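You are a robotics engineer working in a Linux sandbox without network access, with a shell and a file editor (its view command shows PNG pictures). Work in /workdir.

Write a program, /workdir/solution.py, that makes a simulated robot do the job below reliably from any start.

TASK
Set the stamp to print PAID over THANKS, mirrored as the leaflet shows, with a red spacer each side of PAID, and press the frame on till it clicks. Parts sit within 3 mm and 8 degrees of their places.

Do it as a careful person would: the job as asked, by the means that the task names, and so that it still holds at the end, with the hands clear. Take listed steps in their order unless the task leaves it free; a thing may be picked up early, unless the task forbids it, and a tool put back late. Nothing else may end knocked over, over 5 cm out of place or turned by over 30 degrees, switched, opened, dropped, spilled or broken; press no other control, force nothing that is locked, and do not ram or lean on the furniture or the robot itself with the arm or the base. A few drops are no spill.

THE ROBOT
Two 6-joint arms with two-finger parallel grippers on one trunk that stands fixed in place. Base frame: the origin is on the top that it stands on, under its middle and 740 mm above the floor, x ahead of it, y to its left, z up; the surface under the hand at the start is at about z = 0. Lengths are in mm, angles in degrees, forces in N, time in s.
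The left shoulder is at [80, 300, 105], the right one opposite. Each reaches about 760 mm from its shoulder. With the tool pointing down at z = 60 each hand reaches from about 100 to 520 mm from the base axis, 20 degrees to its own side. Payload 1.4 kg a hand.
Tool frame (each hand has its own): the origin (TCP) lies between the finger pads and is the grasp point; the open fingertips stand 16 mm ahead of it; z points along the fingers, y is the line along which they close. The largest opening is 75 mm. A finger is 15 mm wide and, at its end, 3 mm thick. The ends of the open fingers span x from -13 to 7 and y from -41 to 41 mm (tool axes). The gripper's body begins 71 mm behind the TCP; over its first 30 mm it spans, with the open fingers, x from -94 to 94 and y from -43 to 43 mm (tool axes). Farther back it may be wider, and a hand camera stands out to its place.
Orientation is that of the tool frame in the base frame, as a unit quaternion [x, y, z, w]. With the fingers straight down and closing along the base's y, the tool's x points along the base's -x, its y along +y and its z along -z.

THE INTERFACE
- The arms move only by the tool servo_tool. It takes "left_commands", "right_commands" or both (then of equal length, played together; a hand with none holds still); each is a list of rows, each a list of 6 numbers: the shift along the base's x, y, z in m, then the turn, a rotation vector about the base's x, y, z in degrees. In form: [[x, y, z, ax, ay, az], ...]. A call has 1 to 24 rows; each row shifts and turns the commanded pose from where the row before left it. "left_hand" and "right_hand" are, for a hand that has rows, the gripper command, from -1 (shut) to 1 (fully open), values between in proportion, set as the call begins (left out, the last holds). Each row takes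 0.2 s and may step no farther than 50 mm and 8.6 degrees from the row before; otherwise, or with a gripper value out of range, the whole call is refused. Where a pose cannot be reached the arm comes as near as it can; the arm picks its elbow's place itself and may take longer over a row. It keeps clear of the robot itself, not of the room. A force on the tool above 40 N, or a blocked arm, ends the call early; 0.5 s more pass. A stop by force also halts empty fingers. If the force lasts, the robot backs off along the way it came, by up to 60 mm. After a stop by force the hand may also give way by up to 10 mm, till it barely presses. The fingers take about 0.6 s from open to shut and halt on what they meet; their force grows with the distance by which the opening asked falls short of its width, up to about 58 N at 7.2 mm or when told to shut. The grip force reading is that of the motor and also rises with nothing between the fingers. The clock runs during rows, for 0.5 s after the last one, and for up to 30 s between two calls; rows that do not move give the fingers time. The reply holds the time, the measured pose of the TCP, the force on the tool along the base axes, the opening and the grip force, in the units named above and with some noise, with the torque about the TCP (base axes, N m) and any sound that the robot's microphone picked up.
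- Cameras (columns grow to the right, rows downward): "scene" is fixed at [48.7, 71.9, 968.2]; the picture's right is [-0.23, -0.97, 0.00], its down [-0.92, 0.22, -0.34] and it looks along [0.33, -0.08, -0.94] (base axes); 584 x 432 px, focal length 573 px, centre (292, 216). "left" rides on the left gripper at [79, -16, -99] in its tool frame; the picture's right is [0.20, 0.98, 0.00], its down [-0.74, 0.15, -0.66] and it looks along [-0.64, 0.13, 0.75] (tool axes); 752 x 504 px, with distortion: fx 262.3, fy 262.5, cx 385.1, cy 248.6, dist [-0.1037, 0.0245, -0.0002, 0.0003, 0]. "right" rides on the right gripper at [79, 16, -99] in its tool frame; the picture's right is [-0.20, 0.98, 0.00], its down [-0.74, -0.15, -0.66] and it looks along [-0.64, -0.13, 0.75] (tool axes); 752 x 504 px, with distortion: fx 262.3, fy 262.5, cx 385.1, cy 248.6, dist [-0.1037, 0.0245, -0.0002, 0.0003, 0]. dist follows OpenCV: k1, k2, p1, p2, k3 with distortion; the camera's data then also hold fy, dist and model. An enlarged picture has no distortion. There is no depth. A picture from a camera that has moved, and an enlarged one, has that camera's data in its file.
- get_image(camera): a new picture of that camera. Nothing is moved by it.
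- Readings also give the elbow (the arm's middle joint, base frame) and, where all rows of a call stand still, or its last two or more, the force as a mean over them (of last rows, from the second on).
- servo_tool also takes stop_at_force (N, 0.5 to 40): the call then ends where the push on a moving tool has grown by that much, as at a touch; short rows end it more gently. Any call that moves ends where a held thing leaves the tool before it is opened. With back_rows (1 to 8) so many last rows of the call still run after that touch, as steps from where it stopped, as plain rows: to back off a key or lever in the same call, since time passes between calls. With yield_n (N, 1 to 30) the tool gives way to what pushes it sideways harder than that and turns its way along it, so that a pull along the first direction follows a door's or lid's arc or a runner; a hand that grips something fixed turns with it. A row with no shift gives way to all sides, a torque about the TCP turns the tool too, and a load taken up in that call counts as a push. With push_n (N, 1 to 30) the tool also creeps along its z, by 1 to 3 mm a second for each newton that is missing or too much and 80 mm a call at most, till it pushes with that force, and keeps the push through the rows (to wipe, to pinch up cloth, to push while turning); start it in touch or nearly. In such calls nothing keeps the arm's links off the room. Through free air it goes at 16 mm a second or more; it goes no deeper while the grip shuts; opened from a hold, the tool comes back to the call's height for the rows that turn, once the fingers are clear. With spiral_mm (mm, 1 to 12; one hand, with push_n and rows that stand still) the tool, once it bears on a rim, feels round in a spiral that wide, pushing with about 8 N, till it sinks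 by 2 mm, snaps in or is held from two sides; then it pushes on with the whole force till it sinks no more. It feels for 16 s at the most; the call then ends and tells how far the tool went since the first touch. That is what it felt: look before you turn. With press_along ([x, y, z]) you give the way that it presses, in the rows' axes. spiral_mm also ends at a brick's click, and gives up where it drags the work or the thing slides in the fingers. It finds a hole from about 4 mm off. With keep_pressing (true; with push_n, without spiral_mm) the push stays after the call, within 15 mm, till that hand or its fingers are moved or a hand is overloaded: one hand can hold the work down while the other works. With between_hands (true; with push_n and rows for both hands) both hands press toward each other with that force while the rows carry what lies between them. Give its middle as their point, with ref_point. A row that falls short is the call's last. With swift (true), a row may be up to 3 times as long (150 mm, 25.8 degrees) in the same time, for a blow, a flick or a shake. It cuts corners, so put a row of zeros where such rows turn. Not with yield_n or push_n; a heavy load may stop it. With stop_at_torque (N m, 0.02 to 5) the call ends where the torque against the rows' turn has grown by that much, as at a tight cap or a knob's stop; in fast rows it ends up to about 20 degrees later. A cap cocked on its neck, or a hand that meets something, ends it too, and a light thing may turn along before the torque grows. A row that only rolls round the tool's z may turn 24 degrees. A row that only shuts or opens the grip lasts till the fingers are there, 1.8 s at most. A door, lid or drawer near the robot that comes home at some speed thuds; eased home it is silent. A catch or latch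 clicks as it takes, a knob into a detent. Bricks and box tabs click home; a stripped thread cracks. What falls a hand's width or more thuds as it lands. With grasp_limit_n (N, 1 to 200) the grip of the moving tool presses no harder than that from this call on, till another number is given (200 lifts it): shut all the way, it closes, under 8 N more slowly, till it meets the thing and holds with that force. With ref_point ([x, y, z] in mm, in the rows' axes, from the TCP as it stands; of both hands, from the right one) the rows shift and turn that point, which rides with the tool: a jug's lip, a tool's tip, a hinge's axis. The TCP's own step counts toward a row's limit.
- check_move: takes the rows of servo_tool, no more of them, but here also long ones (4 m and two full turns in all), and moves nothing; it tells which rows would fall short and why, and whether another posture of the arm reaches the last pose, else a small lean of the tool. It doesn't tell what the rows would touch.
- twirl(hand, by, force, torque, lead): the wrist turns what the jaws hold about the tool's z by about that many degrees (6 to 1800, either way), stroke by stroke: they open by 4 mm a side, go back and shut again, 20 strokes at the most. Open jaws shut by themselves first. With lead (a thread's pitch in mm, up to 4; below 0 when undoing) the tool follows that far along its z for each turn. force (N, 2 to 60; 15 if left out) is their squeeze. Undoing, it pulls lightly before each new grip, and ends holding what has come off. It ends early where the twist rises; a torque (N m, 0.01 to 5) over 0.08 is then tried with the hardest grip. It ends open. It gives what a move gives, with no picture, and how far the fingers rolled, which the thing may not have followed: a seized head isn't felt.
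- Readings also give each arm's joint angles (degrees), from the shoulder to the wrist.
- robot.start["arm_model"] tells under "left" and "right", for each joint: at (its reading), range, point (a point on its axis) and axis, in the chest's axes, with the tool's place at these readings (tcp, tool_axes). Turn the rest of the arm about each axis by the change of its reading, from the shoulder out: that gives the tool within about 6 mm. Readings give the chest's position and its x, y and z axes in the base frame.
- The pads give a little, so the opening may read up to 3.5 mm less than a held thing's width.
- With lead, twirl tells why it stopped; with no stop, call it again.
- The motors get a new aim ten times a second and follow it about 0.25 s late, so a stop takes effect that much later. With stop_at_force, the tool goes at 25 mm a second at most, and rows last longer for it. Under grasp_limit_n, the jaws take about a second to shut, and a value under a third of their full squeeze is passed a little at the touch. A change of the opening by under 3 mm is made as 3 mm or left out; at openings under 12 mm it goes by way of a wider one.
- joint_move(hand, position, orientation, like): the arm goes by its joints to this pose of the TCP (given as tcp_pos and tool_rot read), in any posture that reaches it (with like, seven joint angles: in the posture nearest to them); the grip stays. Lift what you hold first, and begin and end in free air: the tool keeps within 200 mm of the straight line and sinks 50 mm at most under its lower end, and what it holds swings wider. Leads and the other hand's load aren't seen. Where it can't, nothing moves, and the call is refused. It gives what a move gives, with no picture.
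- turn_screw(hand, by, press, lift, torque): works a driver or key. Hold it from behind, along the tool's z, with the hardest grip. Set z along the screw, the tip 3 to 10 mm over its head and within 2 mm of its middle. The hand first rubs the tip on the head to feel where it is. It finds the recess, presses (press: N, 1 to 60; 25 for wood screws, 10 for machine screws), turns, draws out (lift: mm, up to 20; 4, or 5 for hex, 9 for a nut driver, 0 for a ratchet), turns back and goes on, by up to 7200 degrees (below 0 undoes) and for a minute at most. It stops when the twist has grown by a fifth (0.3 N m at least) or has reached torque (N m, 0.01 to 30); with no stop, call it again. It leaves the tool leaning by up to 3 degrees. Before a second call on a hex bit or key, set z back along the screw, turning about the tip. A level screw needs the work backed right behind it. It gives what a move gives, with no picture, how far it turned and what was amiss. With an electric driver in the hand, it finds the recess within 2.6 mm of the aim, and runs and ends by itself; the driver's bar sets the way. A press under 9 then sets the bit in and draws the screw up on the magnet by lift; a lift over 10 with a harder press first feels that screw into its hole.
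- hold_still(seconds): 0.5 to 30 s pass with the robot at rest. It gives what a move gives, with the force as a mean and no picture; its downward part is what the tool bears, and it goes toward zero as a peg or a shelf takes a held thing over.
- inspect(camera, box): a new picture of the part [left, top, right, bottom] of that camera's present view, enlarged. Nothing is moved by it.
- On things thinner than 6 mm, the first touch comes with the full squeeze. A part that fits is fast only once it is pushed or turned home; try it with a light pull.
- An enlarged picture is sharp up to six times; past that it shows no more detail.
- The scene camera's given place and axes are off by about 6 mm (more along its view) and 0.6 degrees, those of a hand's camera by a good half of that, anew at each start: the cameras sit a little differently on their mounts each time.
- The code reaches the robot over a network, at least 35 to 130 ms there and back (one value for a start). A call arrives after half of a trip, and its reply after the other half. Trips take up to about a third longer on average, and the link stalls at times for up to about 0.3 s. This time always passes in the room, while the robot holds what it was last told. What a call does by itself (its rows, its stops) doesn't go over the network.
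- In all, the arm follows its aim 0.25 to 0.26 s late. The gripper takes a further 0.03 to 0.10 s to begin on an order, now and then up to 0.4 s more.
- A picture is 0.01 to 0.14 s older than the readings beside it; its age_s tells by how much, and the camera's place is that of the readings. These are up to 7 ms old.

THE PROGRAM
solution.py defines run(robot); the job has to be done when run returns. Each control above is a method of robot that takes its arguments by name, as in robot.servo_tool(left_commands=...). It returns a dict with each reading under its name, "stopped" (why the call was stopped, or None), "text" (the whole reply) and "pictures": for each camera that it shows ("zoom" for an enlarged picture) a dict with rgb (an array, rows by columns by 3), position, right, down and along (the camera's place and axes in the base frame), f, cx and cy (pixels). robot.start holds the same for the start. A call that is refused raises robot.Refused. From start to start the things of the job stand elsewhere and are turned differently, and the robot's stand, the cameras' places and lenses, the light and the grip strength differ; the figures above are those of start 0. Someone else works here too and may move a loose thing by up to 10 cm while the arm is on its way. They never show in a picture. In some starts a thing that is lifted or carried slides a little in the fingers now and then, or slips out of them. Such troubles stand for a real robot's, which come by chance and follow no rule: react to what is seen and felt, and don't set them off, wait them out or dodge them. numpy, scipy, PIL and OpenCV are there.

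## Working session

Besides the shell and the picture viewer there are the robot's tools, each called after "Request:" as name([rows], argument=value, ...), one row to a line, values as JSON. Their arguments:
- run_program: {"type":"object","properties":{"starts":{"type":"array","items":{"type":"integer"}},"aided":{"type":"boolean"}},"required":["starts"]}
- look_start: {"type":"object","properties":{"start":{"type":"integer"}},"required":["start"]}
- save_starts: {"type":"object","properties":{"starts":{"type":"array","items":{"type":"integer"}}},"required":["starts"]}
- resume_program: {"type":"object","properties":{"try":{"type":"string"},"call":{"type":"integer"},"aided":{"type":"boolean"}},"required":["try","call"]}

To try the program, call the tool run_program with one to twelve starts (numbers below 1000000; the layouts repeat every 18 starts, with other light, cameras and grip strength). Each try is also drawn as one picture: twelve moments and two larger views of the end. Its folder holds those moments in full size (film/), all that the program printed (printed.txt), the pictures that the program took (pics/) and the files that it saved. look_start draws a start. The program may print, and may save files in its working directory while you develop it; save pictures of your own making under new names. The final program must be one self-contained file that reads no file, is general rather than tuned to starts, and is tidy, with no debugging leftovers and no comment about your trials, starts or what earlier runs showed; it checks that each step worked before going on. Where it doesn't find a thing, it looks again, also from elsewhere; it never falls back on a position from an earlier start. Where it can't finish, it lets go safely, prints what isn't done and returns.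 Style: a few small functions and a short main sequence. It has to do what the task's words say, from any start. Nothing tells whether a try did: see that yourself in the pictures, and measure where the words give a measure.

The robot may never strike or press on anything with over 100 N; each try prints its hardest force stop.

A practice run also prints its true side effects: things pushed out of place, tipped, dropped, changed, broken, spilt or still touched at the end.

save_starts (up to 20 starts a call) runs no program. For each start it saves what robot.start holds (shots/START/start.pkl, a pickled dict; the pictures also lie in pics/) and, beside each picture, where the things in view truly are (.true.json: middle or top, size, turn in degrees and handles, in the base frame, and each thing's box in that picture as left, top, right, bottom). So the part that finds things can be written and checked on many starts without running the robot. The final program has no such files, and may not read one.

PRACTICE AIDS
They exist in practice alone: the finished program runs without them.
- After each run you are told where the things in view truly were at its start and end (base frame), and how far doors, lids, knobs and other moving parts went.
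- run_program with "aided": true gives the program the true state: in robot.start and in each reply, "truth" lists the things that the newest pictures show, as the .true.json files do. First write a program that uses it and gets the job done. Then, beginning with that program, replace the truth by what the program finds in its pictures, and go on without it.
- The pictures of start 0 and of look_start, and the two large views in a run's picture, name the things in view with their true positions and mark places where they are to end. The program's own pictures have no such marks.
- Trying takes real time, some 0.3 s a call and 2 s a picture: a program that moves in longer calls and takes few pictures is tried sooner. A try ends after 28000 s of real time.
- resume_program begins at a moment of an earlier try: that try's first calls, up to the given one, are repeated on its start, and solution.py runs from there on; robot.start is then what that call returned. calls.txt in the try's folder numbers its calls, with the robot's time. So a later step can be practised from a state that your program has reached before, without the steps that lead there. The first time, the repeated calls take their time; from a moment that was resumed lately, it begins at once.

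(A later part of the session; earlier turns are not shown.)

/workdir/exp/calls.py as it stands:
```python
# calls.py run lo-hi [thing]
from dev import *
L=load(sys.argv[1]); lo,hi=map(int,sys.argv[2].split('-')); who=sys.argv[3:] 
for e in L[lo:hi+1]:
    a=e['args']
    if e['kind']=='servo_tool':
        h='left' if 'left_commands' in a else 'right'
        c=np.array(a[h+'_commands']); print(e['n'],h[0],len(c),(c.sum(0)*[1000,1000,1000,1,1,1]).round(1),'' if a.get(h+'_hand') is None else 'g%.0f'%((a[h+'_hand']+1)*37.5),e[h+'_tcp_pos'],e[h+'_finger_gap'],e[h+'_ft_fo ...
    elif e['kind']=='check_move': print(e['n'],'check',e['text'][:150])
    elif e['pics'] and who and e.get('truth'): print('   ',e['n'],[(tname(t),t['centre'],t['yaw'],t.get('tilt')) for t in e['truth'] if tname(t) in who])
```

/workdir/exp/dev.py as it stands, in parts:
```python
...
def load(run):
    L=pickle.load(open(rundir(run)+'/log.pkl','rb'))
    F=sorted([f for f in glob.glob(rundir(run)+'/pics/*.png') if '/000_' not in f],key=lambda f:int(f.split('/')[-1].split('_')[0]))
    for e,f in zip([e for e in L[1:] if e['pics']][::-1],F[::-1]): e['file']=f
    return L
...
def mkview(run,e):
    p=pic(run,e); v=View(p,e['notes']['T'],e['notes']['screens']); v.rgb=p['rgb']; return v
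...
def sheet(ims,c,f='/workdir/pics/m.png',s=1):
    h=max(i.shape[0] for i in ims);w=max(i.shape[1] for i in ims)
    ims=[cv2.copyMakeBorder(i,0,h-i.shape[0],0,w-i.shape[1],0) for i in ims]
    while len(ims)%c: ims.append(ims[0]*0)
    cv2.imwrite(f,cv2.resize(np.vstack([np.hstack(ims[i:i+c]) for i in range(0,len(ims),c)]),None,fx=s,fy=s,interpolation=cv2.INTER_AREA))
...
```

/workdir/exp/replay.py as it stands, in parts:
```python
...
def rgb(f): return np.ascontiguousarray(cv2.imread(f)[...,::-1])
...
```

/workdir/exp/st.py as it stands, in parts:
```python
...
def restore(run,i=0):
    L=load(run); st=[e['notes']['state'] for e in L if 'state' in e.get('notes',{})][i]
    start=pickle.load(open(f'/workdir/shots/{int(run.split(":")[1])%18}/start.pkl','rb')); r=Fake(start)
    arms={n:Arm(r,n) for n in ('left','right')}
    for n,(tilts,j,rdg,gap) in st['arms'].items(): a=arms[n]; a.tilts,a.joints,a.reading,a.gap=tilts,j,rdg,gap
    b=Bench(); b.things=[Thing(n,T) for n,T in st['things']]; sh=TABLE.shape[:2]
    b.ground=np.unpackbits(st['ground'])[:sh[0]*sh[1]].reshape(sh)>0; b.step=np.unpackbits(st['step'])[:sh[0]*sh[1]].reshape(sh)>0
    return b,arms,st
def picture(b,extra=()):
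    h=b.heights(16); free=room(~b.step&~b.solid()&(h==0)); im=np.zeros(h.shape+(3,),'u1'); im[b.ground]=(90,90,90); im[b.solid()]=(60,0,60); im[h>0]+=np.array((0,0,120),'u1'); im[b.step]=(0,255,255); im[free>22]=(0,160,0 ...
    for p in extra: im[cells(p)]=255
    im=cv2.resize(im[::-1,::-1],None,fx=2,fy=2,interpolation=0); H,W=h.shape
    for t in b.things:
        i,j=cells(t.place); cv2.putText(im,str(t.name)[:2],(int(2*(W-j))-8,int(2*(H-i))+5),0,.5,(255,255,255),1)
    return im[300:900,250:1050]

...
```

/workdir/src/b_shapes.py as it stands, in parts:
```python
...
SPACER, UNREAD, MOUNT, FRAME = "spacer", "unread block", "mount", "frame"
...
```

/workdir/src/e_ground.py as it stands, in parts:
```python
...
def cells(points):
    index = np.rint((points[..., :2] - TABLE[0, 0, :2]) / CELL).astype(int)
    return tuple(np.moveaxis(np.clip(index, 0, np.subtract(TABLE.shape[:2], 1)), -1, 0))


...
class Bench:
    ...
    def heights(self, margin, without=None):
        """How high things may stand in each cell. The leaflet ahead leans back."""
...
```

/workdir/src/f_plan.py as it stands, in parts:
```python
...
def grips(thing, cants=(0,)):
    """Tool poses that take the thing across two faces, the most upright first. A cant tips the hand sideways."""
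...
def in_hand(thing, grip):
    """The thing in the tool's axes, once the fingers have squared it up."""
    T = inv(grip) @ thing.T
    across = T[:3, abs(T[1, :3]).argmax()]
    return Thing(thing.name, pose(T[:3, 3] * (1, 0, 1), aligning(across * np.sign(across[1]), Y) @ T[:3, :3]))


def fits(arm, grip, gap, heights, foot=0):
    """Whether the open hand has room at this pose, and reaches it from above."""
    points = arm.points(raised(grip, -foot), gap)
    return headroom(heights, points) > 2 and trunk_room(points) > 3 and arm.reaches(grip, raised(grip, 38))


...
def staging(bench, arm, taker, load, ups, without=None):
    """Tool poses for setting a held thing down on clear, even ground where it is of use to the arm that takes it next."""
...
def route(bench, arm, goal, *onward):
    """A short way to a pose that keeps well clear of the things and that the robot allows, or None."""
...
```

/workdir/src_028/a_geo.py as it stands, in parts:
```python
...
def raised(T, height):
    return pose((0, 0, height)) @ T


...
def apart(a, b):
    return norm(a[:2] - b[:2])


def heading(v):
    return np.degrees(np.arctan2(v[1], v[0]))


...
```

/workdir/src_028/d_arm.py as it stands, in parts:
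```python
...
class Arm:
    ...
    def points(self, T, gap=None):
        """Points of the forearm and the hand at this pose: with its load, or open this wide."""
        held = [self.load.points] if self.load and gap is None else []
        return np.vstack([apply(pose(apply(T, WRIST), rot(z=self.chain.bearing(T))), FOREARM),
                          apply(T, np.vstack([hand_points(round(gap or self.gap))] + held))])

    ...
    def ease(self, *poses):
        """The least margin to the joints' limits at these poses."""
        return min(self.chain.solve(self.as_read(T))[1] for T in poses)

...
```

```bash
cd /workdir/exp; (python replay.py 30:131 1184 1186 > /tmp/r131.txt 2>&1 &) ; cat > t49.py <<'E'
from dev import *
L=load('30:121'); ns=[]
for e in L[1512:]:
    sp=e.get('notes',{}).get('spot')
    if sp and apart(sp[1],np.array([190,160,0]))<25: ns.append(e['n']); print(e['n'],sp,[(k,round(float(v[1]),2)) for k,v in e['notes'].items() if k.startswith('fit')])
print([t for e in L[1512:1620] for t in e.get('truth') or [] if 'letter a' in t['name']][-2:])
ims=[]
for n in ns[:8]:
    v=mkview('30:121',L[n]); im=np.ascontiguousarray(v.rgb[...,::-1]); cv2.putText(im,str(n),(5,28),0,.9,(0,255,255),2); ims.append(im)
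sheet(ims,4,s=.5)
E
python t49.py; python calls.py 30:131 1172-1192 | cut -c1-260; python calls.py 30:121 2030-2039 | cut -c1-300
```

```text
1524 ('spacer', array([177.03, 148.01,  16.  ])) [('fitunread block4', 0.0), ('fitspacer6', 0.0)]
1527 ('spacer', array([177.57, 147.63,  13.64])) [('fitunread block4', 0.0), ('fitspacer6', 0.0)]
1557 ('spacer', array([192.65, 162.15,  16.  ])) [('fitunread block4', 0.0), ('fitspacer6', 0.0)]
1596 ('spacer', array([178.99, 142.43,  16.  ])) [('fitunread block4', 0.0), ('fitspacer6', 0.0)]
1597 ('spacer', array([178.99, 142.43,  16.  ])) [('fitunread block4', 0.0), ('fitspacer6', 0.0)]
1604 ('spacer', array([182.38, 148.66,  16.  ])) [('fitunread block4', 0.0), ('fitspacer6', 0.0)]
1605 ('spacer', array([182.38, 148.66,  16.  ])) [('fitunread block4', 0.0), ('fitspacer6', 0.0)]
1610 ('spacer', array([192.92, 156.64,  16.  ])) [('fitunread block4', 0.0), ('fitspacer6', 0.0)]
1611 ('spacer', array([192.92, 156.64,  16.  ])) [('fitunread block4', 0.0), ('fitspacer6', 0.0)]
1683 ('spacer', array([181.03, 141.84,  16.  ])) [('fitunread block4', 0.0), ('fitspacer6', 0.0)]
1684 ('spacer', array([181.03, 141.84,  16.  ])) [('fitunread block4', 0.0), ('fitspacer6', 0.0)]
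1691 ('spacer', array([184.71, 149.51,  16.  ])) [('fitunread block4', 0.0), ('fitspacer6', 0.0)]
1692 ('spacer', array([184.71, 149.51,  16.  ])) [('fitunread block4', 0.0), ('fitspacer6', 0.0)]
1696 ('spacer', array([195.2 , 157.04,  16.  ])) [('fitunread block4', 0.0), ('fitspacer6', 0.0)]
1697 ('spacer', array([195.2 , 157.04,  16.  ])) [('fitunread block4', 0.0), ('fitspacer6', 0.0)]
1767 ('spacer', array([183.33, 140.82,  16.  ])) [('fitunread block4', 0.0), ('fitspacer6', 0.0)]
1768 ('spacer', array([183.33, 140.82,  16.  ])) [('fitunread block4', 0.0), ('fitspacer6', 0.0)]
1775 ('spacer', array([188.68, 152.5 ,  16.  ])) [('fitunread block4', 0.0), ('fitspacer6', 0.0)]
1776 ('spacer', array([188.61, 152.63,  16.  ])) [('fitunread block4', 0.0), ('fitspacer6', 0.0)]
1780 ('spacer', array([197.52, 159.76,  16.  ])) [('fitunread block4', 0.0), ('fitspacer6', 0.0)]
1781 ('unread block', array([197.52, 159.76,  16.  ])) [('fitunread block4', 0.75)]
1788 ('spacer', array([194.8 , 159.38,  16.  ])) [('fitunread block4', 0.0), ('fitspacer6', 0.0)]
1789 ('spacer', array([197.41, 149.04,  -1.59])) [('fitunread block4', 0.0), ('fitspacer6', 0.0)]
1825 ('spacer', array([193.08, 162.29,  16.  ])) [('fitunread block4', 0.0), ('fitspacer6', 0.0)]
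1866 ('spacer', array([178.42, 142.58,  16.  ])) [('fitunread block4', 0.0), ('fitspacer6', 0.0)]
1867 ('spacer', array([178.42, 142.58,  16.  ])) [('fitunread block4', 0.0), ('fitspacer6', 0.0)]
1874 ('spacer', array([182.36, 148.76,  16.  ])) [('fitunread block4', 0.0), ('fitspacer6', 0.0)]
1875 ('spacer', array([182.36, 148.76,  16.  ])) [('fitunread block4', 0.0), ('fitspacer6', 0.0)]
1879 ('spacer', array([192.87, 155.67,  16.  ])) [('fitunread block4', 0.0), ('fitspacer6', 0.0)]
1880 ('spacer', array([192.87, 155.67,  16.  ])) [('fitunread block4', 0.0), ('fitspacer6', 0.0)]
1949 ('spacer', array([181.13, 141.84,  16.  ])) [('fitunread block4', 0.0), ('fitspacer6', 0.0)]
1950 ('spacer', array([181.13, 141.84,  16.  ])) [('fitunread block4', 0.0), ('fitspacer6', 0.0)]
1957 ('spacer', array([185.47, 149.95,  16.  ])) [('fitunread block4', 0.0), ('fitspacer6', 0.0)]
1958 ('spacer', array([185.47, 149.95,  16.  ])) [('fitunread block4', 0.0), ('fitspacer6', 0.0)]
1963 ('spacer', array([195.14, 157.04,  16.  ])) [('fitunread block4', 0.0), ('fitspacer6', 0.0)]
1964 ('spacer', array([195.38, 156.95,  16.  ])) [('fitunread block4', 0.0), ('fitspacer6', 0.0)]
2034 ('spacer', array([183.32, 141.32,  16.  ])) [('fitunread block4', 0.0), ('fitspacer6', 0.0)]
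2035 ('spacer', array([183.32, 141.32,  16.  ])) [('fitunread block4', 0.0), ('fitspacer6', 0.0)]
2045 ('spacer', array([197.3 , 160.51,  16.  ])) [('fitunread block4', 0.0), ('fitspacer6', 0.0)]
2046 ('spacer', array([197.3 , 160.51,  16.  ])) [('fitunread block4', 0.0), ('fitspacer6', 0.0)]
2071 ('spacer', array([192.34, 162.45,  16.  ])) [('fitunread block4', 0.0), ('fitspacer6', 0.0)]
2112 ('spacer', array([178.73, 142.69,  16.  ])) [('fitunread block4', 0.0), ('fitspacer6', 0.0)]
2113 ('spacer', array([178.73, 142.69,  16.  ])) [('fitunread block4', 0.0), ('fitspacer6', 0.0)]
2120 ('spacer', array([182.49, 148.4 ,  16.  ])) [('fitunread block4', 0.0), ('fitspacer6', 0.0)]
2121 ('spacer', array([182.5, 148.4,  16. ])) [('fitunread block4', 0.0), ('fitspacer6', 0.0)]
2125 ('spacer', array([193.77, 156.54,  16.  ])) [('fitunread block4', 0.0), ('fitspacer6', 0.0)]
2126 ('spacer', array([193.77, 156.54,  16.  ])) [('fitunread block4', 0.0), ('fitspacer6', 0.0)]
2196 ('spacer', array([180.81, 142.18,  16.  ])) [('fitunread block4', 0.0), ('fitspacer6', 0.0)]
2197 ('spacer', array([180.81, 142.18,  16.  ])) [('fitunread block4', 0.0), ('fitspacer6', 0.0)]
2204 ('spacer', array([185.96, 149.48,  16.  ])) [('fitunread block4', 0.0), ('fitspacer6', 0.0)]
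2205 ('spacer', array([185.96, 149.48,  16.  ])) [('fitunread block4', 0.0), ('fitspacer6', 0.0)]
2210 ('spacer', array([195.29, 156.93,  16.  ])) [('fitunread block4', 0.0), ('fitspacer6', 0.0)]
2211 ('spacer', array([195.29, 156.93,  16.  ])) [('fitunread block4', 0.0), ('fitspacer6', 0.0)]
2281 ('spacer', array([182.72, 141.83,  16.  ])) [('fitunread block4', 0.0), ('fitspacer6', 0.0)]
2282 ('spacer', array([182.72, 141.83,  16.  ])) [('fitunread block4', 0.0), ('fitspacer6', 0.0)]
2289 ('spacer', array([189.51, 151.63,  16.  ])) [('fitunread block4', 0.0), ('fitspacer6', 0.0)]
2290 ('spacer', array([189.51, 151.63,  16.  ])) [('fitunread block4', 0.0), ('fitspacer6', 0.0)]
2295 ('unread block', array([197.96, 160.37,  16.  ])) [('fitunread block4', 0.9)]
2308 ('spacer', array([178.85, 148.11,  16.  ])) [('fitunread block4', 0.0), ('fitspacer6', 0.0)]
2309 ('spacer', array([179.41, 147.47,  12.3 ])) [('fitunread block4', 0.0), ('fitspacer6', 0.0)]
2339 ('spacer', array([192.56, 162.24,  16.  ])) [('fitunread block4', 0.0), ('fitspacer6', 0.0)]
2379 ('spacer', array([178.76, 142.9 ,  16.  ])) [('fitunread block4', 0.0), ('fitspacer6', 0.0)]
2380 ('spacer', array([178.27, 142.81,  16.  ])) [('fitunread block4', 0.0), ('fitspacer6', 0.0)]
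2387 ('spacer', array([183.05, 148.58,  16.  ])) [('fitunread block4', 0.0), ('fitspacer6', 0.0)]
2388 ('spacer', array([183.05, 148.58,  16.  ])) [('fitunread block4', 0.0), ('fitspacer6', 0.0)]
2392 ('spacer', array([193.73, 156.52,  16.  ])) [('fitunread block4', 0.0), ('fitspacer6', 0.0)]
2393 ('spacer', array([193.73, 156.52,  16.  ])) [('fitunread block4', 0.0), ('fitspacer6', 0.0)]
[{'name': 'letter a block', 'centre': [187.0, 162.0, 13.0], 'size': [14.0, 16.0, 26.0], 'yaw': 128.0, 'tilt': 160, 'foot_top_z': [-2.0, 29.0]}, {'name': 'letter a block', 'centre': [267.0, 87.0, 39.0], 'size': [14.0, 16.0, 26.0], 'yaw': -5.0, 'tilt': 0, 'foot_top_z': [26.0, 52.0]}]
1172 l 3 [ -1.1   1.4 -20.9   0.1   0.3  -0.4]  [330.4, 262.1, 28.1] 25.2 [0.8, -0.2, -0.2]  
1174 l 1 [ 0.8  1.  -6.8  0.   0.2  0.2]  [331.7, 262.8, 20.8] 25.2 [1.5, -0.7, 0.5]  
1175 l 1 [-0.3  1.4  0.3 -0.2  0.3  0.3]  [330.3, 264.3, 19.6] 25.2 [-0.5, 0.0, 0.4]  
1176 l 5 [0. 0. 0. 0. 0. 0.] g0 [330.8, 264.8, 19.5] 12.2 [1.0, -0.9, -0.8]  
1177 l 3 [ 0.  0. 55. -0.  0. -0.]  [330.7, 266.3, 70.6] 12.2 [1.1, -0.4, -1.0]  
1179 check every row is in reach
1180 check every row is in reach
1181 l 21 [ 28.6 111.3  39.6 -38.5  21.2 -62.3]  [358.2, 377.2, 112.8] 12.2 [-0.3, 0.7, -0.5]  
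1184 check every row is in reach
1185 check every row is in reach
1186 l 13 [-21.2 -15.2 -54.6  12.4  40.1 -58.1]  [338.8, 372.8, 90.8] 12.2 [-0.1, 0.1, 0.4] stopped in row 9 (left hand): the arm was blocked (forearm on something outside); the commanded pose is now the measured one 
1187 check every row is in reach
1188 l 11 [-112.2 -149.3   19.4  -14.3  -20.4   -1.6]  [229.0, 224.0, 106.7] 12.2 [0.8, -0.1, -0.2]  
1191 check every row is in reach
1192 l 8 [27.4 27.9 -7.2 -2.4  2.7 -7.3]  [257.1, 251.3, 103.1] 12.2 [-0.6, -0.4, -0.1]  
2031 check every row is in reach
2032 l 11 [-142.7   75.7   -0.7  -15.9   -7.2  -22.7] g75 [102.4, 138.2, 111.6] 75.0 [-0.1, -1.5, -0.3]  
2036 check every row is in reach
2037 l 18 [-174.6  -26.3   -1.9   14.7  -10.1  -51.1] g75 [-62.9, 126.5, 117.3] 75.0 [0.2, -0.3, 0.1] stopped in row 16 (left hand): the arm was blocked (forearm on the robot's body); the commanded pose is now the measured one 
2038 check every row is in reach
2039 l 23 [245.6  87.6  -7.5   4.5   9.4  91.7] g75 [183.5, 213.2, 108.7] 75.0 [-0.6, -0.4, -0.2]  
```

View /workdir/pics/m.png

```text
The path /workdir/pics/m.png does not exist. Please provide a valid path.
```

```bash
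cd /workdir/exp; cat > t50.py <<'E'
from st import *
for run,i in (('30:132',-1),('30:119',-1)):
    b,arms,st=restore(run,i); thing=b.things[st['thing']]; arm=arms['right']; left=arms['left']
    print(run,[(t.name,t.place.round().tolist(),round(heading(t.T[:3,0]))) for t in b.things], thing.T.round(2))
    h=b.heights(3,thing)
    for cants in ((0,),(15,-15))[:1 if thing.name==FRAME else 2]:
        for g in grips(thing,cants):
            load=in_hand(thing,g); ease=arm.ease(g,raised(g,38))
            if ease>-8:
                P=arm.points(raised(g,-thing.foot),round(load.width+12)); below=h[cells(P)]; d=np.where(below>0,P[:,2]-below,99); k=d.argmin()
                ok=fits(arm,g,round(load.width+12),h,thing.foot)
                print(cants[0],g[:3,2].round(2),g[:3,1].round(2),'ease %.0f'%ease,'head %.0f'%d[k],P[k].round(),below[k].round(),
                  *(('Z',any(True for _ in staging(b,arm,left,load,[Z],thing)),'route',route(b,arm,raised(g,38),g) is not None) if ok else ()))
    cv2.imwrite(f'/workdir/pics/s{run[-3:]}.png',picture(b))
E
python t50.py; python - <<'E'
import cv2,numpy as np
cv2.imwrite('/workdir/pics/s.png',np.hstack([cv2.imread(f'/workdir/pics/s{n}.png') for n in (132,119)]))
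E
cat /tmp/r131.txt
```

```text
30:132 [(None, [448.0, 458.0, 16.0], 0), (None, [449.0, -127.0, 16.0], 0), (None, [312.0, -72.0, 23.0], -96), (None, [60.0, -173.0, 16.0], 0), (None, [317.0, 155.0, 6.0], 132), ('L', [370.0, -113.0, 22.0], 171), ('mount', [259.0, 200.0, 35.0], -47), ('frame', [491.0, -125.0, 16.0], 88)] [[   0.04   -1.      0.    491.42]
 [   1.      0.04    0.   -125.07]
 [  -0.      0.      1.     16.04]
 [   0.      0.      0.      1.  ]]
0 [ 0.  0. -1.] [-1.    0.04  0.  ] ease 5 head -32 [ 456. -123.    2.] 34.0
0 [ 0.  0. -1.] [ 1.   -0.04  0.  ] ease 9 head -32 [ 452. -137.    2.] 34.0
0 [ 0.01  0.21 -0.98] [-1.    0.04  0.  ] ease 15 head -32 [ 456. -128.    2.] 34.0
0 [-0.01 -0.21 -0.98] [ 1.   -0.04  0.  ] ease 4 head -32 [ 453. -119.    2.] 34.0
0 [ 0.01  0.21 -0.98] [ 1.   -0.04  0.  ] ease 14 head -34 [ 452. -137.    0.] 34.0
0 [ 0.01  0.41 -0.91] [-1.    0.04  0.  ] ease 24 head -32 [ 456. -128.    2.] 34.0
0 [ 0.01  0.41 -0.91] [ 1.   -0.04  0.  ] ease 17 head -35 [ 452. -136.   -1.] 34.0
0 [ 0.02  0.59 -0.81] [-1.    0.04  0.  ] ease 30 head -31 [ 456. -127.    3.] 34.0
0 [ 0.02  0.59 -0.81] [ 1.   -0.04  0.  ] ease 21 head -36 [ 452. -134.   -2.] 34.0
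30:119 [('N', [394.0, -275.0, 19.0], 156), ('H', [338.0, -136.0, 19.0], 92), ('L', [362.0, -177.0, 19.0], 173), ('E', [307.0, -119.0, 19.0], -94), ('spacer', [427.0, 6.0, 6.0], 65), ('K', [404.0, -219.0, 19.0], 121), ('S', [190.0, -135.0, 14.0], 92), ('T', [192.0, -229.0, 4.0], 119), ('A', [271.0, 349.0, 8.0], 164), (None, [233.0, 192.0, 33.0], 157), ('mount', [294.0, 160.0, 34.0], -24), ('P', [400.0, -193.0, 19.0], -47), ('frame', [483.0, -154.0, 12.0], 88)] [[   0.68    0.73    0.    400.45]
 [  -0.73    0.68    0.   -193.38]
 [  -0.     -0.      1.     19.38]
 [   0.      0.      0.      1.  ]]
0 [ 0.  0. -1.] [0.73 0.68 0.  ] ease 18 head -22 [ 396. -215.   12.] 34.0
0 [ 0.  0. -1.] [-0.73 -0.68  0.  ] ease 9 head -6 [ 370. -182.   28.] 34.0
0 [ 0.  0. -1.] [-0.68  0.73  0.  ] ease 15 head -22 [ 409. -209.   12.] 34.0
0 [ 0.14 -0.15 -0.98] [0.73 0.68 0.  ] ease 24 head -17 [ 398. -217.   17.] 34.0
0 [-0.14  0.15 -0.98] [-0.73 -0.68  0.  ] ease 3 head 2 [ 367. -187.   36.] 34.0
0 [ 0.15  0.14 -0.98] [-0.68  0.73  0.  ] ease 30 head -21 [ 410. -207.   13.] 34.0
0 [-0.14  0.15 -0.98] [0.73 0.68 0.  ] ease 10 head -23 [ 396. -215.   11.] 34.0
0 [ 0.14 -0.15 -0.98] [-0.73 -0.68  0.  ] ease 15 head -10 [ 368. -180.   24.] 34.0
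0 [-0.15 -0.14 -0.98] [-0.68  0.73  0.  ] ease -1 head -19 [ 409. -209.   15.] 34.0
0 [ 0.28 -0.3  -0.91] [0.73 0.68 0.  ] ease 29 head -16 [ 395. -214.   18.] 34.0
0 [-0.28  0.3  -0.91] [-0.73 -0.68  0.  ] ease -4 head 1 [ 392. -215.   35.] 34.0
0 [ 0.3   0.28 -0.91] [-0.68  0.73  0.  ] ease 44 head -13 [ 410. -208.   21.] 34.0
0 [-0.28  0.3  -0.91] [0.73 0.68 0.  ] ease 1 head -24 [ 395. -214.   10.] 34.0
0 [ 0.28 -0.3  -0.91] [-0.73 -0.68  0.  ] ease 21 head -16 [ 368. -179.   18.] 34.0
0 [ 0.4  -0.43 -0.81] [0.73 0.68 0.  ] ease 34 head -13 [ 394. -213.   21.] 34.0
0 [ 0.43  0.4  -0.81] [-0.68  0.73  0.  ] ease 50 head -14 [ 409. -209.   20.] 34.0
0 [ 0.4  -0.43 -0.81] [-0.73 -0.68  0.  ] ease 26 head -22 [ 368. -179.   12.] 34.0
15 [-0.19 -0.18 -0.97] [ 0.7   0.66 -0.26] ease -2 head -18 [ 400. -212.   16.] 34.0
15 [ 0.19  0.18 -0.97] [-0.7  -0.66 -0.26] ease 7 head -11 [ 363. -188.   23.] 34.0
15 [ 0.18 -0.19 -0.97] [-0.66  0.7  -0.26] ease 23 head -18 [ 406. -206.   16.] 34.0
15 [ 0.19  0.18 -0.97] [0.7  0.66 0.26] ease 36 head -26 [ 397. -215.    8.] 34.0
15 [-0.19 -0.18 -0.97] [-0.7  -0.66  0.26] ease 3 head -1 [ 369. -183.   33.] 34.0
15 [-0.18  0.19 -0.97] [-0.66  0.7   0.26] ease 5 head -26 [ 408. -208.    8.] 34.0
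15 [-0.04 -0.32 -0.94] [ 0.7   0.66 -0.26] ease 4 head -14 [ 401. -213.   20.] 34.0
15 [ 0.04  0.32 -0.94] [-0.7  -0.66 -0.26] ease -0 head -3 [ 368. -186.   31.] 34.0
15 [ 0.32 -0.04 -0.94] [-0.66  0.7  -0.26] ease 38 head -17 [ 410. -207.   17.] 34.0
15 [ 0.33  0.02 -0.94] [0.7  0.66 0.26] ease 42 head -22 [ 398. -217.   12.] 34.0
15 [-0.33 -0.02 -0.94] [-0.7  -0.66  0.26] ease -5 head 16 [ 368. -177.   50.] 34.0
15 [-0.02  0.33 -0.94] [-0.66  0.7   0.26] ease 20 head -18 [ 410. -210.   16.] 34.0
15 [ 0.33  0.02 -0.94] [-0.7  -0.66 -0.26] ease 14 head -16 [ 363. -185.   18.] 34.0
15 [ 0.02 -0.33 -0.94] [-0.66  0.7  -0.26] ease 7 head -16 [ 406. -206.   18.] 34.0
15 [ 0.04  0.32 -0.94] [0.7  0.66 0.26] ease 27 head -27 [ 397. -214.    7.] 34.0
15 [-0.04 -0.32 -0.94] [-0.7  -0.66  0.26] ease 9 head -7 [ 370. -178.   27.] 34.0
15 [ 0.11 -0.46 -0.88] [ 0.7   0.66 -0.26] ease 10 head -11 [ 396. -213.   23.] 34.0
15 [ 0.46  0.11 -0.88] [-0.66  0.7  -0.26] ease 53 head -9 [ 408. -207.   25.] 34.0
15 [ 0.45 -0.13 -0.88] [0.7  0.66 0.26] ease 48 head -20 [ 395. -214.   14.] 34.0
15 [ 0.13  0.45 -0.88] [-0.66  0.7   0.26] ease 34 head -18 [ 411. -209.   16.] 34.0
15 [ 0.45 -0.13 -0.88] [-0.7  -0.66 -0.26] ease 20 head -21 [ 363. -183.   13.] 34.0
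15 [-0.11  0.46 -0.88] [0.7  0.66 0.26] ease 16 head -28 [ 397. -213.    6.] 34.0
15 [ 0.11 -0.46 -0.88] [-0.7  -0.66  0.26] ease 14 head -12 [ 368. -178.   22.] 34.0
15 [ 0.25 -0.57 -0.78] [ 0.7   0.66 -0.26] ease 15 head -8 [ 395. -212.   26.] 34.0
15 [ 0.57  0.25 -0.78] [-0.66  0.7  -0.26] ease 42 head -9 [ 408. -208.   25.] 34.0
15 [ 0.55 -0.29 -0.78] [0.7  0.66 0.26] ease 48 head -18 [ 394. -213.   16.] 34.0
15 [ 0.29  0.55 -0.78] [-0.66  0.7   0.26] ease 49 head -18 [ 410. -210.   16.] 34.0
15 [ 0.55 -0.29 -0.78] [-0.7  -0.66 -0.26] ease 26 head -27 [ 365. -182.    7.] 34.0
15 [-0.25  0.57 -0.78] [0.7  0.66 0.26] ease 4 head -29 [ 396. -211.    5.] 34.0
15 [ 0.25 -0.57 -0.78] [-0.7  -0.66  0.26] ease 18 head -18 [ 367. -180.   16.] 34.0
```

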